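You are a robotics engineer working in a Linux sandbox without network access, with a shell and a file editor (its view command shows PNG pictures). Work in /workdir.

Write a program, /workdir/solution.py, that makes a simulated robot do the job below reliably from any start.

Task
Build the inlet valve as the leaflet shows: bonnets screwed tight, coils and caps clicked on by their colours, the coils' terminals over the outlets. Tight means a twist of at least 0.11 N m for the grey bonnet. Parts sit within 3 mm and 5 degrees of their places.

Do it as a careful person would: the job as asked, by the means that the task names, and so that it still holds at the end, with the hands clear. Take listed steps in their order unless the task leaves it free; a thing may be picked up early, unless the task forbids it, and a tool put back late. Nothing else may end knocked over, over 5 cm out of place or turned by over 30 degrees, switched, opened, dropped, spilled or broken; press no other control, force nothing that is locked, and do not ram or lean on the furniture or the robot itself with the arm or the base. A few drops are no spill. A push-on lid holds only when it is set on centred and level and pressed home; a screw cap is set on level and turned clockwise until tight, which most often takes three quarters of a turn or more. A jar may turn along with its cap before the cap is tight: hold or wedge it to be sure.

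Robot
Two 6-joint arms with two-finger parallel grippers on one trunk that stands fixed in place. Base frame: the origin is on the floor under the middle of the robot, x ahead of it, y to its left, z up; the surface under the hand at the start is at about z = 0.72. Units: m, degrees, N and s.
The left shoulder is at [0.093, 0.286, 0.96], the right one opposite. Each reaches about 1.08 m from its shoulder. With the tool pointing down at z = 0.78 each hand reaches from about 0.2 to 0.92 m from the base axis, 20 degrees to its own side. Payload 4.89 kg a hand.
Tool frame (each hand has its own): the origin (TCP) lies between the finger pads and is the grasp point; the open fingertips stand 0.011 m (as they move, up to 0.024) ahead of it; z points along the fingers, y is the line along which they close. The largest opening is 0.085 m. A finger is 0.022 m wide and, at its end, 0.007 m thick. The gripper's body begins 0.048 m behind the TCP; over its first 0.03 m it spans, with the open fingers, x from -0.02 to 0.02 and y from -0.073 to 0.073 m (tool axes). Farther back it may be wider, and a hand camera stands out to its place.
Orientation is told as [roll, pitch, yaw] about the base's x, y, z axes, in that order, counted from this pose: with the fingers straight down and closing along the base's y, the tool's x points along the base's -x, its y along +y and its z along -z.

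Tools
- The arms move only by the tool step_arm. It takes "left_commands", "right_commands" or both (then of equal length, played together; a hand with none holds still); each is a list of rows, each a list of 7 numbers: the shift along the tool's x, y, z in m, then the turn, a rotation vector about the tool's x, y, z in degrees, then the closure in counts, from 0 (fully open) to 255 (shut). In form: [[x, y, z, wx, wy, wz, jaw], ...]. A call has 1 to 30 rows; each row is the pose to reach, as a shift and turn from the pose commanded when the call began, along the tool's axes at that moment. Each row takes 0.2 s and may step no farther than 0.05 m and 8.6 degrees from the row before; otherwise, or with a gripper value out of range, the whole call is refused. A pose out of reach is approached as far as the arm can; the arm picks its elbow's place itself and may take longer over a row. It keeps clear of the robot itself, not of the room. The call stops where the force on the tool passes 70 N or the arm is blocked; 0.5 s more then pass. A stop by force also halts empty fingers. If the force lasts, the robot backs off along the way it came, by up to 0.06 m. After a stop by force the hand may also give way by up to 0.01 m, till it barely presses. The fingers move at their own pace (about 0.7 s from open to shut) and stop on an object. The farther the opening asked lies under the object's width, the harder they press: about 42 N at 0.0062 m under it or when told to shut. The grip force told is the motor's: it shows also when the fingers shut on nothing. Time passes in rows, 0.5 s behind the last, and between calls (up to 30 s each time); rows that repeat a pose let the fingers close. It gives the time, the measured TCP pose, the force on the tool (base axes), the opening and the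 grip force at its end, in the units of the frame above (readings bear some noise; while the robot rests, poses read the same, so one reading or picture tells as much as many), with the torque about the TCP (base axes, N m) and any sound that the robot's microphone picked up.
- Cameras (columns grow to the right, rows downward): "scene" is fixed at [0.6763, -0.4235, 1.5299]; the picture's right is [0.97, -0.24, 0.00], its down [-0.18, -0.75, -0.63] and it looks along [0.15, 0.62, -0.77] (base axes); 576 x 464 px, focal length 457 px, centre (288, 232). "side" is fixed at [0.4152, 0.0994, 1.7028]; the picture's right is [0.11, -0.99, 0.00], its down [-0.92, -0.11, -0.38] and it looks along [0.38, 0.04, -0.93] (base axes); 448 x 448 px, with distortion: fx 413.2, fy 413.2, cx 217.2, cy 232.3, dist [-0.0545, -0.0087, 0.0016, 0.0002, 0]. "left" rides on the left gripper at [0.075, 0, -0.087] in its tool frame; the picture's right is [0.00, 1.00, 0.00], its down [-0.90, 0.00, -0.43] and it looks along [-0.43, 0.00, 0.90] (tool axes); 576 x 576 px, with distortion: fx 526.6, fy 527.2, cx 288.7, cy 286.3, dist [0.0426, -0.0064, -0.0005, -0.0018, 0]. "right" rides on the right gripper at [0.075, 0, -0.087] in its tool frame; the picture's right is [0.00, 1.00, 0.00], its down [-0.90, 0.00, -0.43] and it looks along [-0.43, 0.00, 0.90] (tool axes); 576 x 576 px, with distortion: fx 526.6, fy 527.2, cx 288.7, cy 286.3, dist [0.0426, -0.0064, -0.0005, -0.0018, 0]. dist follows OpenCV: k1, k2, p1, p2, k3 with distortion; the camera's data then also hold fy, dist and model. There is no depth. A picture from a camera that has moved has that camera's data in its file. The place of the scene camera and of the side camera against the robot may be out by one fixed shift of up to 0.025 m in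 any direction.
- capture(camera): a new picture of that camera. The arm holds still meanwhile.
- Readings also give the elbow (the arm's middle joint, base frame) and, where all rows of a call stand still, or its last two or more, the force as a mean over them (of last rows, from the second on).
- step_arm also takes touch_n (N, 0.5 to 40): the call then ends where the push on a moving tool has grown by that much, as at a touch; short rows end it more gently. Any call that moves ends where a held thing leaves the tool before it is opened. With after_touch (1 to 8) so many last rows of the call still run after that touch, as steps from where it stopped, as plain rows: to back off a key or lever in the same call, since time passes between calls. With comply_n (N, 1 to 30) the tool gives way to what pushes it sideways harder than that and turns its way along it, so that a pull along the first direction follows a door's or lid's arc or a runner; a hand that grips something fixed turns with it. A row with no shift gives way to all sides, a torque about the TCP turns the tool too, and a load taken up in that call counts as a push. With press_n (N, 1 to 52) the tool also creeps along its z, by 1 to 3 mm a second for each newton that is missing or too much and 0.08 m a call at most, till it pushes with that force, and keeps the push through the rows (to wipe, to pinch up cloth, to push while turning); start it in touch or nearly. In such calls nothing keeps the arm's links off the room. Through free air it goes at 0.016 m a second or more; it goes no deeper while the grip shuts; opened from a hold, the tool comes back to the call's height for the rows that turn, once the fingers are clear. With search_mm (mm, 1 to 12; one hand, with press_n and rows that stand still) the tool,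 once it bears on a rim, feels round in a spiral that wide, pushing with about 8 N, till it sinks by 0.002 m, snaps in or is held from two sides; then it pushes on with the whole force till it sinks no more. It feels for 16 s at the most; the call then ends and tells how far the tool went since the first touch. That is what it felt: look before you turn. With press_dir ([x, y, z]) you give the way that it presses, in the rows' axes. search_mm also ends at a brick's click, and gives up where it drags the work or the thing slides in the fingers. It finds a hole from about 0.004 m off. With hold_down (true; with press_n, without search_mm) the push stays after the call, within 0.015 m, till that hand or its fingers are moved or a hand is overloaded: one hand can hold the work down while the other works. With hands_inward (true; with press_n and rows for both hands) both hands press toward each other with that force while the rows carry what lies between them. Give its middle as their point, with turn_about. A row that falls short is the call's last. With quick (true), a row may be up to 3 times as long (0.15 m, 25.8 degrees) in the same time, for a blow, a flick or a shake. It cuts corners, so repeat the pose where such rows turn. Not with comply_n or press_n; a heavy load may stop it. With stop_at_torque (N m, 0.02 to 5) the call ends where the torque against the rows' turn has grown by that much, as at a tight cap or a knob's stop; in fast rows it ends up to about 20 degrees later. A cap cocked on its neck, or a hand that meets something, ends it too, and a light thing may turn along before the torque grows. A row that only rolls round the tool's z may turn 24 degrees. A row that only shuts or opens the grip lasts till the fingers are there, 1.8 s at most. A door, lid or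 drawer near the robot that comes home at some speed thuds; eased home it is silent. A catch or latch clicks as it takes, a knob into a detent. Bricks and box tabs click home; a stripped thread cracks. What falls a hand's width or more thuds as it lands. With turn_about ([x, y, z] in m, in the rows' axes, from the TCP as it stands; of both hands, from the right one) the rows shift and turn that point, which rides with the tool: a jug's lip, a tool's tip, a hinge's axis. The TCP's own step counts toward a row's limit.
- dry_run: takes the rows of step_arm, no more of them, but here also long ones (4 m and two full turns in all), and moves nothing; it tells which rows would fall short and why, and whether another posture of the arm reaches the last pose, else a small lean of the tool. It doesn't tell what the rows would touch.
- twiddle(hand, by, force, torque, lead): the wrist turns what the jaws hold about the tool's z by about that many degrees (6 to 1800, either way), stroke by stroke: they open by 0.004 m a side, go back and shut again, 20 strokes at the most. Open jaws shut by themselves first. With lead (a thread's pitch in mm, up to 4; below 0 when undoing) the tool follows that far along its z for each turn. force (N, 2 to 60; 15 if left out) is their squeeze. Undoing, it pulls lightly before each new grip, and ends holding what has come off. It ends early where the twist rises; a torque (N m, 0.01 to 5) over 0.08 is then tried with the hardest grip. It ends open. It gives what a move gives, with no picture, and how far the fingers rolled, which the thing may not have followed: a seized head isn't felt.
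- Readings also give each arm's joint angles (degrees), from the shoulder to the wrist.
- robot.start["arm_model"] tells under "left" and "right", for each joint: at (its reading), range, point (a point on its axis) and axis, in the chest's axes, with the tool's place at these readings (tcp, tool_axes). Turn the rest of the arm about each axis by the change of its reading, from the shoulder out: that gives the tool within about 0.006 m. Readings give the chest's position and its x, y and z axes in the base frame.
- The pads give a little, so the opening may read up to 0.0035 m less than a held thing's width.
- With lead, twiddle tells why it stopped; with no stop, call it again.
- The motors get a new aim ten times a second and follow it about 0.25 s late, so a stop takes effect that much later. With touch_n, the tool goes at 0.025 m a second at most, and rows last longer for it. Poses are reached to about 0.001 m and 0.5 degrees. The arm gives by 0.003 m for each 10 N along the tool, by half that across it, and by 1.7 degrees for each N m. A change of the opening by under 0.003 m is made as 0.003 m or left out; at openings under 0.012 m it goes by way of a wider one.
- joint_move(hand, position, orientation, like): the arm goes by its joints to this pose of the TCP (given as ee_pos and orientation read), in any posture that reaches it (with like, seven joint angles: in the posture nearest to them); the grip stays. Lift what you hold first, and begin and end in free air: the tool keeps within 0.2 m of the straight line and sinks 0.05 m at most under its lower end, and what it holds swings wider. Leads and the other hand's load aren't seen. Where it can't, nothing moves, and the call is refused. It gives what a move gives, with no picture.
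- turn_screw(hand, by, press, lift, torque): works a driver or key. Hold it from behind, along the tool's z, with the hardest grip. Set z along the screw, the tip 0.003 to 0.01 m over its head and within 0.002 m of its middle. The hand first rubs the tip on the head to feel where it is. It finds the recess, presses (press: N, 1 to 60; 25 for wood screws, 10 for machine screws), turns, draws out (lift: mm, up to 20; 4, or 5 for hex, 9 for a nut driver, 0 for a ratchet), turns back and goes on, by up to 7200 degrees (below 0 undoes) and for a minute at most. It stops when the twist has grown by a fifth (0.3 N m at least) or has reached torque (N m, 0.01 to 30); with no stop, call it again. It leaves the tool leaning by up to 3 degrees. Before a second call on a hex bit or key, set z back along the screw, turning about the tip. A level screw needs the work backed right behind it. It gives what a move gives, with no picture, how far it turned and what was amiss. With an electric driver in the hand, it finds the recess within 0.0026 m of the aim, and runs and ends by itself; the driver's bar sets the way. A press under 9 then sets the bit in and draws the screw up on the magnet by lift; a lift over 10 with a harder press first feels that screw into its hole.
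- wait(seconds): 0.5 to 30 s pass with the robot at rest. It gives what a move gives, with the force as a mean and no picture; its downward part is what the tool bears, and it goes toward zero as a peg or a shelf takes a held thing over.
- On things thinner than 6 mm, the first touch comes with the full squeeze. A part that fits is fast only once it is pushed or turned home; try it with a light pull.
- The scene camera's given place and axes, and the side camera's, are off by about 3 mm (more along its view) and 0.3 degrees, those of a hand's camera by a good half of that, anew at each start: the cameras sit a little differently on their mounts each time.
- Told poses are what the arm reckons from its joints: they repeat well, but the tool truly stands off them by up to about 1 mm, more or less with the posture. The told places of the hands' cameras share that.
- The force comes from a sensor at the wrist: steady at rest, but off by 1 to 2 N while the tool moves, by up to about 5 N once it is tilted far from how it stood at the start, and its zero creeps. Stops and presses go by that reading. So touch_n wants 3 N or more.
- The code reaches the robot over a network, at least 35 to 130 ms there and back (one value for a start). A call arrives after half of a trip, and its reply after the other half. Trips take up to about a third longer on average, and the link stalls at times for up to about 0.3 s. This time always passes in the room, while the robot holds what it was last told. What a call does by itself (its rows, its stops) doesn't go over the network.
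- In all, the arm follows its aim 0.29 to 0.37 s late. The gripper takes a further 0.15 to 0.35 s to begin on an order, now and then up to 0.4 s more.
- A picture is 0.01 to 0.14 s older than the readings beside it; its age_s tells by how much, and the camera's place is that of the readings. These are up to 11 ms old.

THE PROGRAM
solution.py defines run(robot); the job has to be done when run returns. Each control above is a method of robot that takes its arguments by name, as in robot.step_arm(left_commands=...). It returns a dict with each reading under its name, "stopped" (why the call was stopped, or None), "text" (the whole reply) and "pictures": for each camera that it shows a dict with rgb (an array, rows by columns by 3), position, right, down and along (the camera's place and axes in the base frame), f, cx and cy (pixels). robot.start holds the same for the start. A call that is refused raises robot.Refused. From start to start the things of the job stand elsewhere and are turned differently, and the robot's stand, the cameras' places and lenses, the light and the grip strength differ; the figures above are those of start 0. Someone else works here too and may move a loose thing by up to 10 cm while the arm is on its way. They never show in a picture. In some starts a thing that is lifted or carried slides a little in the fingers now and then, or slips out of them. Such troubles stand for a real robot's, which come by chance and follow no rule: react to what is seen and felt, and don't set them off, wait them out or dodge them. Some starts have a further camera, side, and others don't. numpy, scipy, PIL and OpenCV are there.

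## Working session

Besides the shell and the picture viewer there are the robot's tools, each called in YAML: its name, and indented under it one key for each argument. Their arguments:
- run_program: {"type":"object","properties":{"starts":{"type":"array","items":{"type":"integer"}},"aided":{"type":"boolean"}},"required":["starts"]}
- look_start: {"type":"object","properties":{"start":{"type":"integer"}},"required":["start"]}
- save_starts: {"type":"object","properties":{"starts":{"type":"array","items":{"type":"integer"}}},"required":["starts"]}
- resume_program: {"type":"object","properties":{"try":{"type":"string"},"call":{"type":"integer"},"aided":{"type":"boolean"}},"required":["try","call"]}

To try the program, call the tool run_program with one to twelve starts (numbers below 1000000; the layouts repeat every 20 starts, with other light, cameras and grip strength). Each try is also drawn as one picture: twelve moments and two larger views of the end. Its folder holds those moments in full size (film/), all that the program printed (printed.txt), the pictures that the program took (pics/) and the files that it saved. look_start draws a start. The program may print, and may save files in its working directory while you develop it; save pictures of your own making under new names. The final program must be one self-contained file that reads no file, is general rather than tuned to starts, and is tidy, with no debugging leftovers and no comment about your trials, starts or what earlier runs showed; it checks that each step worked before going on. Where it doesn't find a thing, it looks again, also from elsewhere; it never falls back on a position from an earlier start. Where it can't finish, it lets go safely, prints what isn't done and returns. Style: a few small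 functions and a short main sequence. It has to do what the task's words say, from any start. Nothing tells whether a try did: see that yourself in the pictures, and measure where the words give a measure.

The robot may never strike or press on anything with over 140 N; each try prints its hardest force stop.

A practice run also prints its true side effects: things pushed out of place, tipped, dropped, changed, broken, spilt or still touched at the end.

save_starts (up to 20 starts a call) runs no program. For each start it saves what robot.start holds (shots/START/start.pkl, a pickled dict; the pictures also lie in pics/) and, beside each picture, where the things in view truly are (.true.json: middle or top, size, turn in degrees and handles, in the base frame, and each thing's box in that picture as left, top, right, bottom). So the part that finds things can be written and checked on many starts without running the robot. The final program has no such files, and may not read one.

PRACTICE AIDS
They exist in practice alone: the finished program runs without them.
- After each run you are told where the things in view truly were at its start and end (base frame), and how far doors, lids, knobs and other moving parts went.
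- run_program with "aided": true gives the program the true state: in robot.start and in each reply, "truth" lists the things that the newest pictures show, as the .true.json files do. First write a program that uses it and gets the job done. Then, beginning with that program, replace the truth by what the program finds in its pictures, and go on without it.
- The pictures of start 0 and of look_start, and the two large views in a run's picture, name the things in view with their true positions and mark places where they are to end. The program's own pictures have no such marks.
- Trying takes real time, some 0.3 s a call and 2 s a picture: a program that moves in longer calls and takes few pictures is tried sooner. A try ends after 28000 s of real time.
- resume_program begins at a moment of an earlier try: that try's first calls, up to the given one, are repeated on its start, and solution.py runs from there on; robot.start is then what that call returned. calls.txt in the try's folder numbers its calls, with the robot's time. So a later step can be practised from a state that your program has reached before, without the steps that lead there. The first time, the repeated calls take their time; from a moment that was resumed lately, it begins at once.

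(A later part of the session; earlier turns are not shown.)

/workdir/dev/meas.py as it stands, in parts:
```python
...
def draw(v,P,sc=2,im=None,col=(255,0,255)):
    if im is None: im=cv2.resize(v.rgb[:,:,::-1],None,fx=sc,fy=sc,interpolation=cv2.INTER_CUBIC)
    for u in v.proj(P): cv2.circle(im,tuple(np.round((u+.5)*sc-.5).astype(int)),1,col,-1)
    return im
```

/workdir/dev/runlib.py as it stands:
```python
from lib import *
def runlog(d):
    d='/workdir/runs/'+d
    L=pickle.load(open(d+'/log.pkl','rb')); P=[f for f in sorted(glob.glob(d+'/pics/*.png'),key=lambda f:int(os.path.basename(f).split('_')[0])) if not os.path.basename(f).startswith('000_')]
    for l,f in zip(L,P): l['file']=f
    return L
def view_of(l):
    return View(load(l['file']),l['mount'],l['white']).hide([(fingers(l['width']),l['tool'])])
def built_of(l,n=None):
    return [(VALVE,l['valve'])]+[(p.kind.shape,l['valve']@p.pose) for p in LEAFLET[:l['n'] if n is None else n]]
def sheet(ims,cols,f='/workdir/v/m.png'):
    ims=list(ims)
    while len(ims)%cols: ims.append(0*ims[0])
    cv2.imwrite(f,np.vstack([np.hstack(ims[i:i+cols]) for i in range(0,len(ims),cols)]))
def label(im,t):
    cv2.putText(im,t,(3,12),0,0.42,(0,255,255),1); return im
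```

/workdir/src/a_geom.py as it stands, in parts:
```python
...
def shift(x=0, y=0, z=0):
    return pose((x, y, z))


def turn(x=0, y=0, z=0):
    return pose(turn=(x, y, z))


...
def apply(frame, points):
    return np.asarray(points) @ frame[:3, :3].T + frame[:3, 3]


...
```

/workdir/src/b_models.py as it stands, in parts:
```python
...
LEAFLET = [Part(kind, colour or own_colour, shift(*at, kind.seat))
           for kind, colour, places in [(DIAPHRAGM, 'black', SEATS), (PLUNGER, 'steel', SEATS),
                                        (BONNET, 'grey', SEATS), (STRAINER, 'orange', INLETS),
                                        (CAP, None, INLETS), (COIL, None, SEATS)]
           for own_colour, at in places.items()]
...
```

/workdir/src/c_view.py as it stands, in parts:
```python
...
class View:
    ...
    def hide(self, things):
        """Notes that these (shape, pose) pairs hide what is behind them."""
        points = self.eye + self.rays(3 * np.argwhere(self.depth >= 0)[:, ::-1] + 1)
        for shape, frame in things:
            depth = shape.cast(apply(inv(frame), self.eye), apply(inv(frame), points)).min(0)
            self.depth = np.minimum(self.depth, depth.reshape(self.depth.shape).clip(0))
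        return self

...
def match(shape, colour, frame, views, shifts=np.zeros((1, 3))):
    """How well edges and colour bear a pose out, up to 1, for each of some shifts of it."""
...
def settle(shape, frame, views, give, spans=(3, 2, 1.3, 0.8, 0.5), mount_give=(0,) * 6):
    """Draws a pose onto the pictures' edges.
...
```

run_program:
  starts: [101,104,105,106,110,115,118,119,113,116,108,100]

```text
start 101: the program ran to its end; ended at 1517 s after 566 calls; force stops 0; side effects: none; picture: runs/020_start101/film.png
truly, at the start (base frame, m): black diaphragm middle [0.722, 0.028, 0.737], turned -166.0 degrees; steel plunger middle [0.526, -0.008, 0.735], turned -130.0 degrees; black diaphragm middle [0.632, 0.098, 0.729], turned 102.0 degrees; steel plunger middle [0.863, 0.222, 0.743], turned 142.0 degrees; black diaphragm middle [0.553, 0.228, 0.729], turned -97.0 degrees; steel plunger middle [0.79, 0.094, 0.743], turned -118.0 degrees; orange inlet strainer middle [0.709, -0.391, 0.741], turned 55.0 degrees; orange inlet strainer middle [0.614, -0.174, 0.733], turned 137.0 degrees; grey bonnet middle [0.881, -0.072, 0.742], turned -76.0 degrees; red coil middle [0.858, -0.412, 0.741], turned -147.0 degrees; grey bonnet middle [0.838, 0.112, 0.754], turned -90.0 degrees; yellow coil middle [0.841, -0.242, 0.741], turned -90.0 degrees; grey bonnet middle [0.801, 0.193, 0.742], turned -143.0 degrees; blue coil middle [0.841, -0.312, 0.741], turned -90.0 degrees; red inlet cap middle [0.512, -0.317, 0.734], turned -1.0 degrees; blue inlet cap middle [0.625, -0.283, 0.734], turned 49.0 degrees
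truly, at the end (base frame, m): black diaphragm middle [0.741, -0.164, 0.765], turned -137.0 degrees; steel plunger middle [0.741, -0.036, 0.78], turned 95.0 degrees; black diaphragm middle [0.741, -0.1, 0.765], turned 158.0 degrees; steel plunger middle [0.741, -0.1, 0.78], turned -28.0 degrees; black diaphragm middle [0.741, -0.036, 0.765], turned -16.0 degrees; steel plunger middle [0.741, -0.164, 0.78], turned 74.0 degrees; orange inlet strainer middle [0.793, -0.068, 0.767], turned -90.0 degrees; orange inlet strainer middle [0.793, -0.132, 0.767], turned 90.0 degrees; grey bonnet middle [0.741, -0.164, 0.782], turned -58.0 degrees; red coil middle [0.734, -0.036, 0.793], turned -90.0 degrees; grey bonnet middle [0.741, -0.036, 0.782], turned 159.0 degrees; yellow coil middle [0.734, -0.1, 0.793], turned -90.0 degrees; grey bonnet middle [0.741, -0.1, 0.782], turned -57.0 degrees; blue coil middle [0.734, -0.164, 0.793], turned -90.0 degrees; red inlet cap middle [0.793, -0.068, 0.772], turned 134.0 degrees; blue inlet cap middle [0.793, -0.132, 0.772], turned -175.0 degrees
black diaphragm: it slipped out
black diaphragm: it has moved
blue coil: it slipped out

start 104: the program ran to its end; ended at 1263 s after 478 calls; force stops 0; side effects: none; picture: runs/020_start104/film.png
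truly, at the start (base frame, m): black diaphragm middle [0.613, 0.213, 0.733], turned 47.0 degrees; steel plunger middle [0.658, 0.21, 0.743], turned -28.0 degrees; black diaphragm middle [0.722, 0.348, 0.737], turned -150.0 degrees; steel plunger middle [0.676, 0.423, 0.735], turned -7.0 degrees; black diaphragm middle [0.524, 0.293, 0.729], turned -93.0 degrees; steel plunger middle [0.541, 0.409, 0.735], turned 117.0 degrees; orange inlet strainer middle [0.708, -0.23, 0.741], turned -149.0 degrees; orange inlet strainer middle [0.63, -0.233, 0.741], turned 63.0 degrees; grey bonnet middle [0.854, 0.215, 0.742], turned 128.0 degrees; red coil middle [0.803, -0.231, 0.741], turned -57.0 degrees; grey bonnet middle [0.788, 0.262, 0.754], turned -90.0 degrees; yellow coil middle [0.864, -0.023, 0.741], turned 11.0 degrees; grey bonnet middle [0.825, 0.417, 0.734], turned 91.0 degrees; blue coil middle [0.791, -0.162, 0.741], turned -90.0 degrees; red inlet cap middle [0.658, -0.183, 0.742], turned -90.0 degrees; blue inlet cap middle [0.636, -0.122, 0.742], turned 29.0 degrees
truly, at the end (base frame, m): black diaphragm middle [0.691, -0.014, 0.765], turned 36.0 degrees; steel plunger middle [0.691, 0.114, 0.78], turned 78.0 degrees; black diaphragm middle [0.691, 0.114, 0.765], turned 76.0 degrees; steel plunger middle [0.691, 0.049, 0.78], turned 69.0 degrees; black diaphragm middle [0.691, 0.049, 0.765], turned 14.0 degrees; steel plunger middle [0.691, -0.014, 0.78], turned -152.0 degrees; orange inlet strainer middle [0.743, 0.082, 0.767], turned 90.0 degrees; orange inlet strainer middle [0.744, 0.018, 0.767], turned -90.0 degrees; grey bonnet middle [0.691, 0.05, 0.782], turned -112.0 degrees; red coil middle [0.684, 0.114, 0.793], turned -90.0 degrees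; grey bonnet middle [0.691, 0.114, 0.782], turned 22.0 degrees; yellow coil middle [0.684, 0.05, 0.793], turned -89.0 degrees; grey bonnet middle [0.691, -0.014, 0.782], turned -12.0 degrees; blue coil middle [0.684, -0.014, 0.793], turned -90.0 degrees; red inlet cap middle [0.743, 0.082, 0.772], turned 30.0 degrees; blue inlet cap middle [0.743, 0.018, 0.772], turned -76.0 degrees
blue coil: it slipped out

start 105: the program ran to its end; ended at 1514 s after 548 calls; force stops 0; side effects: none; picture: runs/020_start105/film.png
truly, at the start (base frame, m): black diaphragm middle [0.674, 0.089, 0.729], turned -179.0 degrees; steel plunger middle [0.814, 0.208, 0.743], turned -90.0 degrees; black diaphragm middle [0.704, 0.448, 0.729], turned 13.0 degrees; steel plunger middle [0.897, 0.418, 0.735], turned -70.0 degrees; black diaphragm middle [0.73, 0.351, 0.737], turned 88.0 degrees; steel plunger middle [0.855, 0.274, 0.743], turned 173.0 degrees; orange inlet strainer middle [0.681, 0.023, 0.733], turned 48.0 degrees; orange inlet strainer middle [0.805, -0.219, 0.741], turned 26.0 degrees; grey bonnet middle [0.959, 0.201, 0.742], turned 149.0 degrees; red coil middle [0.891, -0.232, 0.741], turned -90.0 degrees; grey bonnet middle [0.891, 0.332, 0.742], turned 73.0 degrees; yellow coil middle [0.932, -0.009, 0.741], turned -171.0 degrees; grey bonnet middle [0.79, 0.374, 0.741], turned -4.0 degrees; blue coil middle [0.934, -0.106, 0.741], turned 104.0 degrees; red inlet cap middle [0.741, -0.131, 0.742], turned 159.0 degrees; blue inlet cap middle [0.667, -0.048, 0.734], turned -10.0 degrees
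truly, at the end (base frame, m): black diaphragm middle [0.792, 0.113, 0.765], turned -46.0 degrees; steel plunger middle [0.791, 0.049, 0.78], turned 14.0 degrees; black diaphragm middle [0.791, 0.049, 0.765], turned 71.0 degrees; steel plunger middle [0.791, -0.014, 0.78], turned 19.0 degrees; black diaphragm middle [0.791, -0.014, 0.765], turned -68.0 degrees; steel plunger middle [0.791, 0.113, 0.78], turned 38.0 degrees; orange inlet strainer middle [0.843, 0.081, 0.767], turned -90.0 degrees; orange inlet strainer middle [0.843, 0.018, 0.767], turned -90.0 degrees; grey bonnet middle [0.791, 0.114, 0.782], turned -179.0 degrees; red coil middle [0.784, 0.114, 0.793], turned -91.0 degrees; grey bonnet middle [0.791, -0.014, 0.782], turned -128.0 degrees; yellow coil middle [0.784, 0.05, 0.793], turned -90.0 degrees; grey bonnet middle [0.791, 0.05, 0.782], turned 140.0 degrees; blue coil middle [0.784, -0.014, 0.793], turned -90.0 degrees; red inlet cap middle [0.843, 0.081, 0.772], turned -142.0 degrees; blue inlet cap middle [0.843, 0.017, 0.772], turned -129.0 degrees
black diaphragm: it slipped out

start 106: the program ran to its end; ended at 1221 s after 424 calls; force stops 0; side effects: none; picture: runs/020_start106/film.png
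truly, at the start (base frame, m): black diaphragm middle [0.587, 0.08, 0.729], turned -123.0 degrees; steel plunger middle [0.551, 0.001, 0.735], turned -123.0 degrees; black diaphragm middle [0.562, 0.196, 0.729], turned -71.0 degrees; steel plunger middle [0.63, 0.242, 0.743], turned 78.0 degrees; black diaphragm middle [0.717, 0.249, 0.737], turned 150.0 degrees; steel plunger middle [0.742, 0.19, 0.743], turned 102.0 degrees; orange inlet strainer middle [0.581, -0.193, 0.733], turned -73.0 degrees; orange inlet strainer middle [0.749, -0.39, 0.733], turned 154.0 degrees; grey bonnet middle [0.838, 0.113, 0.742], turned -40.0 degrees; red coil middle [0.791, -0.332, 0.741], turned -90.0 degrees; grey bonnet middle [0.799, 0.242, 0.742], turned 39.0 degrees; yellow coil middle [0.855, -0.203, 0.741], turned 26.0 degrees; grey bonnet middle [0.7, 0.309, 0.734], turned -83.0 degrees; blue coil middle [0.791, -0.262, 0.741], turned -90.0 degrees; red inlet cap middle [0.691, -0.275, 0.742], turned -94.0 degrees; blue inlet cap middle [0.64, -0.216, 0.742], turned -7.0 degrees
truly, at the end (base frame, m): black diaphragm middle [0.691, 0.015, 0.765], turned -3.0 degrees; black diaphragm middle [0.691, -0.113, 0.765], turned 140.0 degrees; steel plunger middle [0.691, -0.113, 0.78], turned 166.0 degrees; black diaphragm middle [0.691, -0.049, 0.765], turned -129.0 degrees; steel plunger middle [0.691, -0.049, 0.78], turned -64.0 degrees; orange inlet strainer middle [0.743, -0.017, 0.767], turned -90.0 degrees; orange inlet strainer middle [0.743, -0.081, 0.767], turned 90.0 degrees; grey bonnet middle [0.691, -0.113, 0.782], turned -56.0 degrees; red coil middle [0.684, 0.015, 0.793], turned -90.0 degrees; grey bonnet middle [0.691, -0.049, 0.782], turned 10.0 degrees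; yellow coil middle [0.684, -0.049, 0.793], turned -90.0 degrees; grey bonnet middle [0.691, 0.015, 0.782], turned 0.0 degrees; blue coil middle [0.684, -0.113, 0.793], turned -90.0 degrees; red inlet cap middle [0.743, -0.017, 0.772], turned 160.0 degrees; blue inlet cap middle [0.743, -0.081, 0.772], turned -112.0 degrees; yellow t-shirt middle [0.766, -0.532, 0.752], its own corners (two of the hem, then the upper outer ends) [[0.77, -0.611, 0.721], [0.762, -0.539, 0.721], [0.864, -0.483, 0.721], [0.689, -0.587, 0.721]], the middle of its top edge [0.788, -0.448, 0.725], 20% lying open

start 110: the program ran to its end; ended at 1267 s after 462 calls; force stops 0; side effects: none; picture: runs/020_start110/film.png
truly, at the start (base frame, m): black diaphragm middle [0.632, 0.084, 0.729], turned -7.0 degrees; steel plunger middle [0.764, 0.208, 0.743], turned -90.0 degrees; black diaphragm middle [0.592, 0.387, 0.729], turned -96.0 degrees; steel plunger middle [0.728, 0.3, 0.743], turned 165.0 degrees; black diaphragm middle [0.687, 0.371, 0.737], turned -144.0 degrees; steel plunger middle [0.628, 0.292, 0.735], turned 29.0 degrees; orange inlet strainer middle [0.653, -0.248, 0.729], turned -88.0 degrees; orange inlet strainer middle [0.627, -0.073, 0.733], turned -57.0 degrees; grey bonnet middle [0.9, 0.202, 0.742], turned -65.0 degrees; red coil middle [0.841, -0.232, 0.741], turned -90.0 degrees; grey bonnet middle [0.838, 0.262, 0.754], turned -90.0 degrees; yellow coil middle [0.904, -0.074, 0.741], turned 159.0 degrees; grey bonnet middle [0.826, 0.352, 0.742], turned 115.0 degrees; blue coil middle [0.841, -0.162, 0.741], turned -90.0 degrees; red inlet cap middle [0.782, -0.211, 0.742], turned 177.0 degrees; blue inlet cap middle [0.693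, -0.102, 0.742], turned -128.0 degrees
truly, at the end (base frame, m): black diaphragm middle [0.741, -0.013, 0.765], turned 113.0 degrees; black diaphragm middle [0.742, 0.115, 0.765], turned 12.0 degrees; steel plunger middle [0.742, 0.115, 0.78], turned -14.0 degrees; black diaphragm middle [0.742, 0.05, 0.765], turned -40.0 degrees; steel plunger middle [0.741, 0.05, 0.78], turned -121.0 degrees; orange inlet strainer middle [0.793, 0.019, 0.767], turned -90.0 degrees; orange inlet strainer middle [0.793, 0.083, 0.767], turned -90.0 degrees; grey bonnet middle [0.741, 0.051, 0.782], turned -180.0 degrees; red coil middle [0.734, 0.115, 0.793], turned -90.0 degrees; grey bonnet middle [0.741, 0.115, 0.782], turned 139.0 degrees; yellow coil middle [0.734, 0.051, 0.793], turned -90.0 degrees; grey bonnet middle [0.741, -0.013, 0.782], turned 169.0 degrees; blue coil middle [0.734, -0.013, 0.793], turned -90.0 degrees; red inlet cap middle [0.793, 0.083, 0.772], turned 56.0 degrees; blue inlet cap middle [0.793, 0.019, 0.772], turned 7.0 degrees; yellow t-shirt middle [0.816, -0.432, 0.752], its own corners (two of the hem, then the upper outer ends) [[0.82, -0.511, 0.721], [0.812, -0.439, 0.721], [0.914, -0.383, 0.721], [0.739, -0.487, 0.721]], the middle of its top edge [0.838, -0.348, 0.725], 20% lying open

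start 115: the program ran to its end; ended at 1557 s after 561 calls; force stops 0; side effects: none; picture: runs/020_start115/film.png
truly, at the start (base frame, m): black diaphragm middle [0.689, 0.259, 0.737], turned 167.0 degrees; steel plunger middle [0.619, 0.211, 0.735], turned -32.0 degrees; black diaphragm middle [0.58, 0.317, 0.729], turned -65.0 degrees; steel plunger middle [0.843, 0.439, 0.735], turned -68.0 degrees; black diaphragm middle [0.597, 0.407, 0.729], turned 155.0 degrees; steel plunger middle [0.667, 0.435, 0.735], turned -12.0 degrees; orange inlet strainer middle [0.771, -0.182, 0.741], turned -70.0 degrees; orange inlet strainer middle [0.716, -0.252, 0.733], turned -57.0 degrees; grey bonnet middle [0.893, 0.252, 0.742], turned -28.0 degrees; red coil middle [0.828, -0.234, 0.74], turned -94.0 degrees; grey bonnet middle [0.838, 0.312, 0.754], turned -90.0 degrees; yellow coil middle [0.883, 0.01, 0.741], turned -32.0 degrees; grey bonnet middle [0.748, 0.411, 0.742], turned -64.0 degrees; blue coil middle [0.841, -0.112, 0.741], turned -90.0 degrees; red inlet cap middle [0.676, -0.095, 0.742], turned 70.0 degrees; blue inlet cap middle [0.716, -0.035, 0.742], turned 176.0 degrees
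truly, at the end (base frame, m): black diaphragm middle [0.742, 0.036, 0.765], turned 11.0 degrees; steel plunger middle [0.742, 0.1, 0.78], turned -166.0 degrees; black diaphragm middle [0.742, 0.1, 0.765], turned 146.0 degrees; steel plunger middle [0.742, 0.036, 0.78], turned 22.0 degrees; black diaphragm middle [0.742, 0.164, 0.765], turned -99.0 degrees; orange inlet strainer middle [0.794, 0.132, 0.767], turned -90.0 degrees; orange inlet strainer middle [0.793, 0.069, 0.767], turned -90.0 degrees; grey bonnet middle [0.741, 0.036, 0.782], turned -74.0 degrees; red coil middle [0.734, 0.164, 0.793], turned -90.0 degrees; grey bonnet middle [0.741, 0.164, 0.782], turned 141.0 degrees; yellow coil middle [0.734, 0.1, 0.793], turned -90.0 degrees; grey bonnet middle [0.741, 0.1, 0.782], turned -177.0 degrees; blue coil middle [0.734, 0.036, 0.793], turned -90.0 degrees; red inlet cap middle [0.793, 0.132, 0.772], turned 131.0 degrees; blue inlet cap middle [0.793, 0.068, 0.772], turned 176.0 degrees
grey bonnet: it slipped out
red coil: it slipped out

start 118: the program ran to its end; ended at 1594 s after 582 calls; force stops 0; side effects: none; picture: runs/020_start118/film.png
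truly, at the start (base frame, m): black diaphragm middle [0.764, 0.133, 0.737], turned 17.0 degrees; steel plunger middle [0.652, 0.128, 0.735], turned -18.0 degrees; black diaphragm middle [0.756, 0.188, 0.737], turned -44.0 degrees; steel plunger middle [0.895, 0.366, 0.735], turned 2.0 degrees; black diaphragm middle [0.669, 0.359, 0.729], turned 130.0 degrees; steel plunger middle [0.737, 0.286, 0.743], turned 99.0 degrees; orange inlet strainer middle [0.695, -0.211, 0.729], turned 84.0 degrees; orange inlet strainer middle [0.597, -0.204, 0.733], turned -111.0 degrees; grey bonnet middle [0.939, 0.083, 0.742], turned 139.0 degrees; red coil middle [0.877, -0.337, 0.74], turned 161.0 degrees; grey bonnet middle [0.888, 0.212, 0.754], turned -90.0 degrees; yellow coil middle [0.891, -0.142, 0.741], turned -90.0 degrees; grey bonnet middle [0.819, 0.307, 0.742], turned -40.0 degrees; blue coil middle [0.958, -0.19, 0.741], turned -112.0 degrees; red inlet cap middle [0.791, -0.273, 0.742], turned 149.0 degrees; blue inlet cap middle [0.758, -0.134, 0.742], turned 69.0 degrees
truly, at the end (base frame, m): black diaphragm middle [0.79, -0.063, 0.765], turned -138.0 degrees; steel plunger middle [0.792, 0.065, 0.78], turned 87.0 degrees; black diaphragm middle [0.791, 0.001, 0.765], turned 55.0 degrees; steel plunger middle [0.79, -0.064, 0.78], turned -145.0 degrees; black diaphragm middle [0.791, 0.065, 0.765], turned -25.0 degrees; steel plunger middle [0.791, 0.001, 0.78], turned -51.0 degrees; orange inlet strainer middle [0.842, -0.031, 0.767], turned -91.0 degrees; orange inlet strainer middle [0.843, 0.033, 0.767], turned 90.0 degrees; grey bonnet middle [0.791, 0.001, 0.782], turned -152.0 degrees; red coil middle [0.784, 0.065, 0.793], turned -90.0 degrees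; grey bonnet middle [0.791, 0.065, 0.782], turned 16.0 degrees; yellow coil middle [0.784, 0.001, 0.793], turned -90.0 degrees; grey bonnet middle [0.791, -0.063, 0.782], turned -73.0 degrees; blue coil middle [0.784, -0.063, 0.793], turned -90.0 degrees; red inlet cap middle [0.843, 0.032, 0.772], turned 45.0 degrees; blue inlet cap middle [0.843, -0.032, 0.772], turned -171.0 degrees
black diaphragm: it slipped out
blue coil: it slipped out

start 119: the program ran to its end; ended at 1267 s after 459 calls; force stops 0; side effects: none; picture: runs/020_start119/film.png
truly, at the start (base frame, m): black diaphragm middle [0.723, 0.128, 0.737], turned 21.0 degrees; steel plunger middle [0.624, 0.123, 0.735], turned 11.0 degrees; black diaphragm middle [0.551, 0.255, 0.729], turned -67.0 degrees; steel plunger middle [0.751, 0.293, 0.743], turned 137.0 degrees; black diaphragm middle [0.834, 0.383, 0.729], turned -148.0 degrees; steel plunger middle [0.611, 0.214, 0.735], turned 100.0 degrees; orange inlet strainer middle [0.652, -0.294, 0.729], turned -82.0 degrees; orange inlet strainer middle [0.648, 0.015, 0.733], turned 114.0 degrees; grey bonnet middle [0.889, 0.05, 0.742], turned 167.0 degrees; red coil middle [0.819, -0.346, 0.738], turned -77.0 degrees; grey bonnet middle [0.838, 0.212, 0.754], turned -90.0 degrees; yellow coil middle [0.877, -0.123, 0.741], turned 156.0 degrees; grey bonnet middle [0.853, 0.31, 0.742], turned -146.0 degrees; blue coil middle [0.894, -0.209, 0.741], turned 142.0 degrees; red inlet cap middle [0.689, -0.222, 0.742], turned 28.0 degrees; blue inlet cap middle [0.623, -0.083, 0.734], turned 77.0 degrees
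truly, at the end (base frame, m): black diaphragm middle [0.741, 0.0, 0.765], turned -94.0 degrees; black diaphragm middle [0.741, 0.064, 0.765], turned 37.0 degrees; steel plunger middle [0.741, 0.0, 0.78], turned -14.0 degrees; black diaphragm middle [0.74, -0.064, 0.765], turned 62.0 degrees; steel plunger middle [0.741, 0.064, 0.78], turned -155.0 degrees; orange inlet strainer middle [0.793, -0.033, 0.767], turned 90.0 degrees; orange inlet strainer middle [0.793, 0.032, 0.767], turned 90.0 degrees; grey bonnet middle [0.741, 0.064, 0.782], turned -54.0 degrees; red coil middle [0.734, 0.064, 0.793], turned -90.0 degrees; grey bonnet middle [0.741, -0.064, 0.782], turned -46.0 degrees; yellow coil middle [0.734, 0.0, 0.793], turned -90.0 degrees; grey bonnet middle [0.741, 0.0, 0.782], turned -75.0 degrees; blue coil middle [0.734, -0.064, 0.793], turned -90.0 degrees; red inlet cap middle [0.793, 0.032, 0.772], turned -77.0 degrees; blue inlet cap middle [0.793, -0.032, 0.772], turned -43.0 degrees; yellow t-shirt middle [0.816, -0.482, 0.752], its own corners (two of the hem, then the upper outer ends) [[0.82, -0.561, 0.721], [0.812, -0.489, 0.721], [0.914, -0.433, 0.721], [0.739, -0.537, 0.721]], the middle of its top edge [0.838, -0.398, 0.725], 20% lying open
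grey bonnet: none is at hand

start 113: the program ran to its end; ended at 1493 s after 550 calls; force stops 0; side effects: none; picture: runs/020_start113/film.png
truly, at the start (base frame, m): black diaphragm middle [0.618, 0.123, 0.729], turned 67.0 degrees; steel plunger middle [0.698, 0.149, 0.743], turned -166.0 degrees; black diaphragm middle [0.621, 0.249, 0.729], turned -67.0 degrees; steel plunger middle [0.716, 0.309, 0.743], turned -60.0 degrees; black diaphragm middle [0.699, 0.39, 0.729], turned 108.0 degrees; steel plunger middle [0.754, 0.297, 0.743], turned -36.0 degrees; orange inlet strainer middle [0.754, -0.309, 0.741], turned 19.0 degrees; orange inlet strainer middle [0.608, -0.178, 0.733], turned -77.0 degrees; grey bonnet middle [0.832, 0.14, 0.754], turned -90.0 degrees; red coil middle [0.841, -0.282, 0.741], turned -90.0 degrees; grey bonnet middle [0.807, 0.26, 0.742], turned -2.0 degrees; yellow coil middle [0.879, -0.121, 0.741], turned -145.0 degrees; grey bonnet middle [0.802, 0.372, 0.734], turned -88.0 degrees; blue coil middle [0.841, -0.212, 0.741], turned -90.0 degrees; red inlet cap middle [0.648, -0.265, 0.736], turned 92.0 degrees; blue inlet cap middle [0.698, -0.194, 0.742], turned 13.0 degrees
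truly, at the end (base frame, m): black diaphragm middle [0.741, 0.0, 0.765], turned -172.0 degrees; steel plunger middle [0.741, 0.064, 0.78], turned 74.0 degrees; black diaphragm middle [0.741, -0.064, 0.765], turned 23.0 degrees; steel plunger middle [0.742, 0.0, 0.78], turned 29.0 degrees; black diaphragm middle [0.741, 0.064, 0.765], turned -164.0 degrees; steel plunger middle [0.741, -0.064, 0.78], turned 53.0 degrees; orange inlet strainer middle [0.793, 0.032, 0.767], turned -90.0 degrees; orange inlet strainer middle [0.793, -0.032, 0.767], turned -90.0 degrees; grey bonnet middle [0.741, 0.064, 0.782], turned 30.0 degrees; red coil middle [0.734, 0.065, 0.793], turned -91.0 degrees; grey bonnet middle [0.741, -0.064, 0.782], turned -172.0 degrees; yellow coil middle [0.734, 0.0, 0.793], turned -90.0 degrees; grey bonnet middle [0.741, 0.0, 0.782], turned -62.0 degrees; blue coil middle [0.734, -0.063, 0.793], turned -90.0 degrees; red inlet cap middle [0.793, 0.032, 0.772], turned 115.0 degrees; blue inlet cap middle [0.793, -0.032, 0.772], turned 131.0 degrees
orange strainer: it has moved
red coil: it slipped out

start 116: the program ran to its end; ended at 1305 s after 472 calls; force stops 0; side effects: none; picture: runs/020_start116/film.png
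truly, at the start (base frame, m): black diaphragm middle [0.664, 0.086, 0.737], turned 28.0 degrees; steel plunger middle [0.613, 0.108, 0.735], turned -152.0 degrees; black diaphragm middle [0.672, 0.182, 0.737], turned -135.0 degrees; steel plunger middle [0.604, 0.224, 0.725], turned -80.0 degrees; black diaphragm middle [0.569, 0.247, 0.729], turned -132.0 degrees; steel plunger middle [0.79, 0.215, 0.743], turned -54.0 degrees; orange inlet strainer middle [0.646, -0.34, 0.741], turned 56.0 degrees; orange inlet strainer middle [0.653, -0.407, 0.733], turned 58.0 degrees; grey bonnet middle [0.854, 0.065, 0.742], turned -81.0 degrees; red coil middle [0.794, -0.389, 0.739], turned -124.0 degrees; grey bonnet middle [0.788, 0.162, 0.754], turned -90.0 degrees; yellow coil middle [0.791, -0.192, 0.741], turned -90.0 degrees; grey bonnet middle [0.737, 0.279, 0.738], turned 26.0 degrees; blue coil middle [0.791, -0.262, 0.741], turned -90.0 degrees; red inlet cap middle [0.646, -0.292, 0.742], turned -96.0 degrees; blue inlet cap middle [0.567, -0.277, 0.734], turned 15.0 degrees
truly, at the end (base frame, m): black diaphragm middle [0.692, -0.114, 0.765], turned 72.0 degrees; black diaphragm middle [0.691, -0.05, 0.765], turned 90.0 degrees; steel plunger middle [0.691, 0.014, 0.78], turned 35.0 degrees; orange inlet strainer middle [0.743, -0.018, 0.767], turned -90.0 degrees; orange inlet strainer middle [0.744, -0.081, 0.767], turned -90.0 degrees; grey bonnet middle [0.691, -0.114, 0.782], turned -55.0 degrees; red coil middle [0.684, 0.014, 0.793], turned -90.0 degrees; grey bonnet middle [0.691, 0.014, 0.782], turned -12.0 degrees; yellow coil middle [0.684, -0.05, 0.793], turned -90.0 degrees; grey bonnet middle [0.691, -0.05, 0.782], turned -54.0 degrees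; blue coil middle [0.684, -0.114, 0.793], turned -90.0 degrees; red inlet cap middle [0.743, -0.018, 0.772], turned 54.0 degrees; blue inlet cap middle [0.743, -0.082, 0.772], turned -101.0 degrees; yellow t-shirt middle [0.766, -0.532, 0.752], its own corners (two of the hem, then the upper outer ends) [[0.77, -0.611, 0.721], [0.762, -0.539, 0.721], [0.864, -0.483, 0.721], [0.689, -0.587, 0.721]], the middle of its top edge [0.788, -0.448, 0.725], 20% lying open
black diaphragm: none is at hand

start 108: the program ran to its end; ended at 1159 s after 423 calls; force stops 0; side effects: none; picture: runs/020_start108/film.png
truly, at the start (base frame, m): black diaphragm middle [0.69, 0.046, 0.729], turned -68.0 degrees; steel plunger middle [0.787, 0.021, 0.743], turned 5.0 degrees; black diaphragm middle [0.796, 0.248, 0.73], turned 8.0 degrees; steel plunger middle [0.669, 0.114, 0.735], turned 140.0 degrees; black diaphragm middle [0.783, 0.306, 0.729], turned -19.0 degrees; steel plunger middle [0.609, 0.218, 0.735], turned 11.0 degrees; orange inlet strainer middle [0.748, -0.393, 0.741], turned -60.0 degrees; orange inlet strainer middle [0.668, -0.097, 0.733], turned 27.0 degrees; grey bonnet middle [0.947, -0.017, 0.742], turned 177.0 degrees; red coil middle [0.891, -0.382, 0.741], turned -90.0 degrees; grey bonnet middle [0.888, 0.112, 0.754], turned -90.0 degrees; yellow coil middle [0.929, -0.187, 0.741], turned 78.0 degrees; grey bonnet middle [0.854, 0.23, 0.738], turned -177.0 degrees; blue coil middle [0.958, -0.319, 0.741], turned 68.0 degrees; red inlet cap middle [0.709, -0.341, 0.738], turned -95.0 degrees; blue inlet cap middle [0.771, -0.237, 0.742], turned 27.0 degrees
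truly, at the end (base frame, m): black diaphragm middle [0.791, -0.1, 0.765], turned 36.0 degrees; steel plunger middle [0.791, -0.1, 0.78], turned -116.0 degrees; black diaphragm middle [0.791, -0.164, 0.765], turned -110.0 degrees; steel plunger middle [0.792, -0.035, 0.78], turned -100.0 degrees; black diaphragm middle [0.792, -0.036, 0.765], turned -174.0 degrees; orange inlet strainer middle [0.843, -0.132, 0.767], turned -90.0 degrees; orange inlet strainer middle [0.843, -0.068, 0.767], turned -90.0 degrees; grey bonnet middle [0.791, -0.1, 0.782], turned -22.0 degrees; red coil middle [0.784, -0.036, 0.793], turned -90.0 degrees; grey bonnet middle [0.791, -0.036, 0.782], turned 135.0 degrees; yellow coil middle [0.784, -0.1, 0.793], turned -90.0 degrees; grey bonnet middle [0.791, -0.164, 0.782], turned -54.0 degrees; blue coil middle [0.784, -0.164, 0.793], turned -90.0 degrees; red inlet cap middle [0.843, -0.068, 0.772], turned 85.0 degrees; blue inlet cap middle [0.843, -0.132, 0.772], turned 131.0 degrees

start 100: the program ran to its end; ended at 1373 s after 471 calls; force stops 0; side effects: none; picture: runs/020_start100/film.png
truly, at the start (base frame, m): black diaphragm middle [0.687, 0.236, 0.729], turned -155.0 degrees; steel plunger middle [0.554, 0.187, 0.735], turned 11.0 degrees; black diaphragm middle [0.69, 0.328, 0.729], turned 68.0 degrees; steel plunger middle [0.766, 0.419, 0.743], turned 2.0 degrees; black diaphragm middle [0.591, 0.361, 0.729], turned 114.0 degrees; steel plunger middle [0.746, 0.322, 0.743], turned 75.0 degrees; orange inlet strainer middle [0.739, -0.192, 0.741], turned 63.0 degrees; orange inlet strainer middle [0.669, -0.01, 0.733], turned 146.0 degrees; grey bonnet middle [0.925, 0.225, 0.742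], turned -40.0 degrees; red coil middle [0.891, -0.182, 0.741], turned -90.0 degrees; grey bonnet middle [0.888, 0.312, 0.754], turned -90.0 degrees; yellow coil middle [0.946, -0.046, 0.741], turned -166.0 degrees; grey bonnet middle [0.838, 0.515, 0.734], turned -140.0 degrees; blue coil middle [0.891, -0.112, 0.741], turned -90.0 degrees; red inlet cap middle [0.735, -0.144, 0.742], turned 70.0 degrees; blue inlet cap middle [0.781, -0.037, 0.742], turned -80.0 degrees
truly, at the end (base frame, m): black diaphragm middle [0.79, 0.101, 0.765], turned 68.0 degrees; black diaphragm middle [0.791, 0.037, 0.765], turned -96.0 degrees; steel plunger middle [0.79, 0.037, 0.78], turned -149.0 degrees; orange inlet strainer middle [0.842, 0.068, 0.767], turned 90.0 degrees; orange inlet strainer middle [0.842, 0.132, 0.767], turned 89.0 degrees; grey bonnet middle [0.791, 0.1, 0.782], turned -144.0 degrees; red coil middle [0.784, 0.164, 0.793], turned -90.0 degrees; grey bonnet middle [0.791, 0.164, 0.782], turned 138.0 degrees; yellow coil middle [0.784, 0.1, 0.793], turned -90.0 degrees; grey bonnet middle [0.791, 0.036, 0.782], turned -176.0 degrees; blue coil middle [0.784, 0.036, 0.793], turned -91.0 degrees; red inlet cap middle [0.843, 0.132, 0.772], turned 131.0 degrees; blue inlet cap middle [0.843, 0.068, 0.772], turned -20.0 degrees
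```

```bash
cd /workdir && ls runs/020_start100 && for d in runs/020_*; do echo "== $d snaps $(grep -c "'snap'" $d/notes.txt) pops $(grep -c "pop" $d/notes.txt) tight $(grep '  twiddle' $d/notes.txt | grep -c 'rose to the torque')"; grep -E "leant|hardest|reach|PUSH" $d/notes.txt | cut -c1-200; grep '  twiddle' $d/notes.txt | grep 'rose' | awk '{printf "%s ", $2}'; grep "sits" $d/notes.txt | awk '{printf "%s ", $2}'; echo; done
```

```text
calls.txt
film
film.png
log.pkl
notes.txt
pics
printed.txt
solution.py
== runs/020_start100 snaps 5 pops 0 tight 3
1068.00 1068.00 1068.00 [0.68] [0.7] [0.66] [0.56] [0.66] [0.58] [0.42] [0.59] 
== runs/020_start101 snaps 5 pops 0 tight 3
1069.00 1059.00 1069.00 [0.56] [0.68] [0.6] [0.67] [0.55] [0.45] [0.48] [0.47] 
== runs/020_start104 snaps 5 pops 0 tight 3
1069.00 1069.00 1060.00 [0.61] [0.59] [0.66] [0.54] [0.66] [0.5] [0.43] [0.45] 
== runs/020_start105 snaps 5 pops 0 tight 3
1069.00 1059.00 1069.00 [0.65] [0.65] [0.69] [0.53] [0.64] [0.62] [0.49] [0.4] 
== runs/020_start106 snaps 5 pops 0 tight 3
1068.00 1068.00 1058.00 [0.58] [0.64] [0.69] [0.6] [0.68] [0.55] [0.5] [0.51] 
== runs/020_start108 snaps 5 pops 0 tight 3
1059.00 1059.00 1057.00 [0.65] [0.65] [0.66] [0.57] [0.65] [0.59] [0.41] [0.43] 
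== runs/020_start110 snaps 5 pops 0 tight 3
1069.00 1068.00 1059.00 [0.67] [0.61] [0.68] [0.61] [0.68] [0.6] [0.44] [0.31] 
== runs/020_start113 snaps 5 pops 0 tight 3
1068.00 1068.00 1068.00 [0.66] [0.62] [0.64] [0.48] [0.57] [0.47] [0.34] [0.37] 
== runs/020_start115 snaps 5 pops 0 tight 3
1069.00 1068.00 1068.00 [0.68] [0.69] [0.7] [0.63] [0.69] [0.64] [0.5] [0.47] 
== runs/020_start116 snaps 5 pops 0 tight 3
1181.00 1060.00 1060.00 [0.66] [0.66] [0.64] [0.54] [0.53] [0.46] [0.42] [0.42] 
== runs/020_start118 snaps 5 pops 0 tight 3
1068.00 1073.00 1068.00 [0.66] [0.67] [0.67] [0.61] [0.69] [0.59] [0.48] [0.47] 
== runs/020_start119 snaps 5 pops 0 tight 3
1061.00 1059.00 1060.00 [0.67] [0.64] [0.67] [0.48] [0.53] [0.57] [0.38] [0.46] 
```

```bash
cd /workdir && grep -h "   !" runs/020_*/notes.txt | sed -E 's/^ +! [0-9.]+ //; s/[0-9.]+/N/g' | cut -c1-170 | sort | uniq -c | sort -rn; grep -B6 -A5 "none is at hand" runs/020_start119/notes.txt runs/020_start116/notes.txt -h | cut -c1-170
```

```text
     59 step_arm {'heard': 'snap'}
     36 twiddle {'stopped': 'the twist at the wrist rose to the torque asked for'}
     20 step_arm {'stopped': 'stopped in row N (left hand): the held thing left the tool; the commanded pose is now the measured one'}
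     10 step_arm {'stopped': 'stopped in row N (right hand): the held thing left the tool; the commanded pose is now the measured one'}
      3 step_arm {'stopped': 'stopped in row N (right hand): the held thing left the tool; the commanded pose is now the measured one', 'heard': 'thud'}
      2 step_arm {'stopped': 'stopped in row N (left hand): the held thing left the tool; the commanded pose is now the measured one', 'heard': 'thud'}
      1 step_arm {'stopped': 'stopped in row N (right hand): it sank and bears again, or is held from two sides; the commanded pose is now the measured one'}
      1 step_arm {'stopped': 'stopped in row N (right hand): it sank and bears again, or is held from two sides; the commanded pose is now the measured one', 'heard': 'snap'}
      1 step_arm {'stopped': 'stopped in row N (left hand): it sank and bears again, or is held from two sides; the commanded pose is now the measured one'}
  down [-0.08 -0.08  6.77] [-0.7 -0.8  1.8]
  press 8 {} 8.60 814.10
  eased [ 0.02 -0.08  6.77] [-0.2 -0.8  0.9]
  twiddle 1040.00 None 809.20 ['left_mean force', 'right_mean force', 'fingers rolled', 'strokes']
   ! 703.30 twiddle {'stopped': 'the twist at the wrist rose to the torque asked for'}
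  twiddle 1059.00 the twist at the wrist rose to the torque asked for 808.90 ['left_mean force', 'right_mean force', 'fingers rolled', 'strokes']
MISHAP grey bonnet none is at hand
survey [] 8
  views [0.17 0.07 0.09 0.26]
  close []
  close ['0.87 t0 ']
grey bonnet 0.87 [911.29 155.12 753.87] tilt 0.00 left w 16.40 lean 0.00 0.00 to [739.54 -63.89 755.6 ] 0.00 True t 806.00
--
  down [0.09 0.38 0.01] [-0.6  1.1  2.1]
  press 4 {} 4.10 790.10
  eased [-0.01  0.38  0.01] [-0.3  1.1  1.7]
  sits [0.66] 
  views [0.7  0.21 0.02 0.04]
  close []
MISHAP black diaphragm none is at hand
survey ['plun 0.62 t90 ', 'plun 0.61 t0 ', 'plun 0.41 t10 ', 'plun 0.41 t91 '] 16
  close []
  close ['0.88 t0 ']
black diaphragm 0.88 [658.1  157.72 737.6 ] tilt 0.00 left w 17 lean 0.00 0.00 to [ 690.2  -113.79  755.9 ] 0.00 True t 343.10
  pregrasp [ 0.25  0.11 -0.  ] [0.88] 1.00 
```

```bash
cd /workdir && export OMP_NUM_THREADS=1 OPENBLAS_NUM_THREADS=1 && for d in runs/020_*; do awk '/^[a-z]+ [a-z]+ [01]\./{n=$2} /held thing/{getline nx; split(nx,a," "); print n, a[1]}' $d/notes.txt; done | sort | uniq -c; grep -B8 -A1 "twiddle 1181" runs/020_start116/notes.txt | cut -c1-130
cat > dev/t25.py <<'E'
from runlib import *
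ims=[]
for d in sorted(glob.glob('/workdir/runs/020_*')):
    L=[l for l in runlog(os.path.basename(d)) if l['tag']=='sits' and l['n'] in (9,10)]
    for a in range(0,len(L),2):
        l=L[a]; t=LEAFLET[l['n']]
        vs=[view_of(x).hide(built_of(x)) for x in L[a:a+2]]
        seat=settle(t.kind.shape,l['valve']@t.pose,vs,(1,1,0.3,0,0,0),(2,1.3,0.8,0.5))
        e,c=match(t.kind.shape,None,seat,vs)[0],match(t.kind.shape,'orange',seat,vs)[0]
        wrong=[match(t.kind.shape,'orange',settle(t.kind.shape,seat@w,vs,(1,1,0.3,0,0,0),(2,1.3,0.8,0.5)),vs)[0] for w in (shift(z=6),shift(z=13),shift(z=8)@turn(x=20),turn(z=90))]
        print(d[-3:],f'{e:.2f} {c:.2f}',np.array(wrong))
        if e<0.41: ims+=[label(draw(v,[(t.kind.shape,seat)],2,(apply(seat,(0,0,18)),100)),f'{d[-3:]} {e:.2f}') for v in vs]
sheet(ims,6)
E
cd dev && python3 t25.py
```

```text
      1 bonnet MISHAP
      5 coil MISHAP
      7 coil eased
      5 diaphragm !
      3 diaphragm MISHAP
      9 diaphragm grip
  pregrasp [-0.17 -0.18 -0.01] [0.76] 1.00 
  grip 16.30 16.40 37.8 [-0.6  1.   1.3] [0.22 0.68 0.09]
  valve [-0.35  0.04] 0.11 [0.73] in hand 
  down [-0.39  0.42  6.69] [-0.3  0.7  2.5]
  press 8 {} 8.10 813.60
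  eased [-0.29  0.42  6.69] [ 0.2  0.5 -0.3]
  twiddle 1050.00 None 810.40 ['left_mean force', 'right_mean force', 'fingers rolled', 'strokes']
   ! 650.20 twiddle {'stopped': 'the twist at the wrist rose to the torque asked for'}
  twiddle 1181.00 the twist at the wrist rose to the torque asked for 809.90 ['left_mean force', 'right_mean force', 'fingers roll
  close ['0.75 t91 ']
100 0.42 0.58 [0.54 0.29 0.32 0.33]
100 0.59 0.67 [0.56 0.29 0.48 0.35]
101 0.48 0.67 [0.58 0.29 0.32 0.37]
101 0.47 0.67 [0.59 0.27 0.29 0.34]
104 0.43 0.53 [0.43 0.25 0.28 0.26]
104 0.45 0.54 [0.47 0.26 0.28 0.25]
105 0.49 0.63 [0.54 0.26 0.42 0.33]
105 0.40 0.60 [0.55 0.27 0.29 0.35]
106 0.50 0.71 [0.59 0.29 0.33 0.37]
106 0.51 0.71 [0.58 0.3  0.5  0.38]
108 0.41 0.51 [0.44 0.25 0.25 0.19]
108 0.43 0.53 [0.44 0.24 0.41 0.26]
110 0.44 0.65 [0.57 0.31 0.33 0.34]
110 0.31 0.60 [0.55 0.28 0.32 0.37]
113 0.34 0.58 [0.5  0.26 0.46 0.3 ]
113 0.37 0.62 [0.54 0.28 0.28 0.38]
115 0.50 0.66 [0.55 0.28 0.52 0.29]
115 0.47 0.61 [0.53 0.26 0.47 0.3 ]
116 0.42 0.65 [0.56 0.28 0.51 0.37]
116 0.42 0.64 [0.59 0.3  0.28 0.34]
118 0.48 0.66 [0.55 0.26 0.49 0.33]
118 0.47 0.65 [0.56 0.29 0.31 0.37]
119 0.38 0.65 [0.56 0.27 0.51 0.31]
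119 0.46 0.68 [0.58 0.28 0.29 0.33]
```

View /workdir/v/m.png

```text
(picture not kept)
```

```bash
cd /workdir && for d in runs/020_*; do awk -v d=${d: -3} '/^[a-z]+ [a-z]+ [01]\./{if(f&&n=="coil")print d, buf; n=$2;buf="";f=0} {buf=buf "\n" substr($0,1,135)} /held thing/{f=1} END{if(f&&n=="coil")print d, buf}' $d/notes.txt; done | grep -v -E "^  (close|views|pregrasp|valve)|^survey" | sed 's/stopped in row/row/; s/; the commanded.*//' | head -120
```

```text
101 
blue coil 0.90 [ 848.14 -311.71  741.8 ] tilt 0.00 right w 37.60 lean 0.00 0.00 to [ 740.21 -163.09  779.1 ] 0.00 True t 1352.50
  grip 37.60 37.60 38.6 [ 1.1 -0.1 -0.1] [-0.41  0.52  0.23]
   ! 1364.20 step_arm {'stopped': 'row 8 (right hand): the held thing left the tool
MISHAP blue coil it slipped out
104 
blue coil 0.84 [ 798.   -161.22  741.1 ] tilt 0.00 right w 37.60 lean 0.00 0.00 to [689.98 -13.68 778.4 ] 0.00 True t 1123.40
  grip 37.50 37.60 39.3 [ 1.8 -0.3  0.2] [ 0.42  0.01 -1.09]
   ! 1135.90 step_arm {'stopped': 'row 8 (right hand): the held thing left the tool
MISHAP blue coil it slipped out
105 
red coil 0.90 [581.04  -9.39 733.7 ] tilt 0.00 left w 37.60 lean 0.00 0.00 to [790.98 113.55 778.9 ] 0.00 True t 1269.70
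  grip 37.70 37.60 42.0 [0.3 0.3 0.8] [0.62 0.44 0.07]
  down [0.13 0.65 2.1 ] [-0.3 -0.2  1.5]
  press 12 {} 12.20 809.30
  eased [-0.07  0.65  2.1 ] [-0.3 -0.1  0.9]
  press 20 {} 19.81 809.20
  eased 809.50 [-0.5 -0.1  0.7]
  press 28 {} 26.72 809.10
  eased 809.50 [ 0.7 -0.3  1.2]
   ! 1318.10 step_arm {'heard': 'snap'}
  press 36 {} 34.84 830.30
   ! 1319.10 step_arm {'stopped': 'row 2 (left hand): the held thing left the tool
  eased 830.80 [0.2 0.2 0.3]
105 
yellow coil 0.88 [579.71  -8.48 733.7 ] tilt 0.00 right w 37.60 lean 0.00 0.00 to [790.75  49.58 778.7 ] 0.00 True t 1385.30
  grip 37.70 37.60 42.2 [-0.5 -1.7  0.6] [-0.35 -0.28 -0.13]
  down [0.02 0.11 1.8 ] [-0.1 -0.6  0.6]
  press 12 {} 12.60 809.00
  eased [0.02 0.41 1.8 ] [-0.9 -1.1  2.7]
  press 20 {} 20.41 808.90
  eased 809.20 [-0.2 -0.5  1.1]
  press 28 {} 26.72 808.90
  eased 809.10 [-0.6 -1.   3. ]
   ! 1423.90 step_arm {'heard': 'snap'}
  press 36 {} 36.72 830.20
   ! 1424.80 step_arm {'stopped': 'row 2 (right hand): the held thing left the tool
  eased 830.30 [-0.5 -2.2  0.8]
108 
yellow coil 0.80 [ 922.43 -186.11  741.4 ] tilt 0.00 right w 37.60 lean 0.00 0.00 to [790.33 -99.49 778.7 ] 0.00 True t 1052.60
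  grip 37.50 37.60 45.9 [0.2 1.  0.1] [-0.05 -0.65 -0.18]
  down [-0.36 -0.13  1.75] [-0.9  0.7  0.3]
  press 12 {} 11.31 809.20
  eased [-0.26  0.07  2.05] [-0.5  0.7  2.1]
  press 20 {} 18.82 809.20
  eased 809.50 [-0.3  0.7  2.3]
  press 28 {} 26.04 809.20
  eased 809.30 [-0.4  0.9  2.3]
   ! 1094.80 step_arm {'heard': 'snap'}
  press 36 {} 33.12 830.20
   ! 1096.30 step_arm {'stopped': 'row 2 (right hand): the held thing left the tool
  eased 830.90 [-0.9  0.4  0.4]
108 
blue coil 0.86 [ 952.58 -316.08  741.59] tilt 0.51 right w 37.60 lean 0.51 0.00 to [ 790.65 -163.47  778.7 ] 0.00 True t 1108.90
  grip 37.50 37.60 46.3 [-1.2  0.4  2.2] [-0.37 -0.54 -1.03]
  down [0.11 0.   2.  ] [-0.7 -0.1  0.4]
  press 12 {} 11.88 810.10
  eased [0.21 0.2  2.  ] [-1.  -0.1  0.6]
  press 20 {} 19.58 810.00
  eased 810.30 [-0.8 -0.1  0.4]
  press 28 {} 26.70 809.80
  eased 810.30 [-1.8 -0.6  2.9]
   ! 1151.50 step_arm {'heard': 'snap'}
  press 36 {} 36.13 830.50
   ! 1152.40 step_arm {'stopped': 'row 2 (right hand): the held thing left the tool
  eased 830.80 [-0.4  0.6  0.1]
110 
blue coil 0.86 [ 848.59 -162.49  741.8 ] tilt 0.00 right w 37.60 lean 0.00 0.00 to [741.49 -13.86 779.1 ] 0.00 True t 1219.70
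  grip 37.70 37.60 45.2 [-0.5 -0.2  1.1] [ 0.15  0.74 -0.12]
  down [0.19 0.21 1.71] [-1.4 -0.1  4.3]
  press 12 {} 12.63 809.40
  eased [0.39 0.01 1.81] [-1.   0.3  1.6]
  press 20 {} 20.25 809.30
  eased 810.00 [-1.   0.5  0. ]
  press 28 {} 27.97 809.20
  eased 810.10 [-0.7  0.3  0.4]
   ! 1259.10 step_arm {'heard': 'snap'}
  press 36 {} 35.63 831.10
   ! 1260.00 step_arm {'stopped': 'row 2 (right hand): the held thing left the tool
  eased 832.00 [-0.8  0.3  0.6]
113 
red coil 0.88 [ 847.52 -282.04  741.8 ] tilt 0.00 right w 37.60 lean 0.00 0.00 to [739.92  64.   779.1 ] 0.00 True t 1126.50
  grip 37.50 37.60 33.2 [-0.1  0.7  1. ] [-0.26 -0.14 -0.3 ]
   ! 1138.60 step_arm {'stopped': 'row 9 (right hand): the held thing left the tool
MISHAP red coil it slipped out
115 
red coil 0.90 [610.79 -19.88 733.7 ] tilt 0.00 right w 37.60 lean 0.00 0.00 to [740.91 163.87 778.7 ] 0.00 True t 1228.30
  grip 37.80 37.60 40.4 [-0.7  1.2  0.5] [ 0.03 -0.8  -0.02]
   ! 1239.80 step_arm {'stopped': 'row 5 (right hand): the held thing left the tool
MISHAP red coil it slipped out
116 
red coil 0.86 [ 800.11 -393.41  738.2 ] tilt 12.01 right w 37.60 lean 12.01 0.00 to [690.86  13.71 778.6 ] 0.00 True t 1148.60
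  grip 37.70 37.60 43.9 [-0.6  0.8  0.2] [ 0.02  0.06 -0.5 ]
  down [-0.01  0.1   1.83] [-0.6  1.2  0.5]
  press 12 {} 12.19 809.40
  eased [0.09 0.1  1.83] [-0.9  0.5  0.7]
  press 20 {} 19.98 809.30
  eased 809.50 [-0.6  0.5  0. ]
  press 28 {} 27.10 809.20
  eased 809.50 [0.  1.  0.3]
   ! 1192.30 step_arm {'heard': 'snap'}
  press 36 {} 37.39 830.30
   ! 1193.30 step_arm {'stopped': 'row 2 (right hand): the held thing left the tool
  eased 831.40 [-0.2  0.6 -0.3]
116 
yellow coil 0.88 [ 798.44 -191.96  741.3 ] tilt 0.00 right w 37.60 lean 0.00 0.00 to [691.14 -50.2  778.6 ] 0.00 True t 1209.60
  grip 37.70 37.60 44.1 [-0.6  0.1  1.2] [ 0.21  0.13 -0.31]
  down [0.15 0.05 1.62] [-0.4  0.5  0.4]
  press 12 {} 10.19 809.00
  eased [0.15 0.25 1.62] [-1.1  0.2  2.6]
  press 20 {} 19.19 808.90
  eased 809.10 [-0.2  0.6  0.4]
  press 28 {} 26.89 808.80
  eased 809.50 [-0.9  0.1 -1. ]
   ! 1250.10 step_arm {'heard': 'snap'}
  press 36 {} 34.63 829.80
   ! 1251.10 step_arm {'stopped': 'row 2 (right hand): the held thing left the tool
  eased 831.30 [-0.5  0.5 -0.7]
118 
blue coil 0.88 [ 964.54 -192.24  741.  ] tilt 0.00 right w 37.60 lean 10.00 10.00 to [580.03   0.69 719.8 ] 0.00 False t 1417.70
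```

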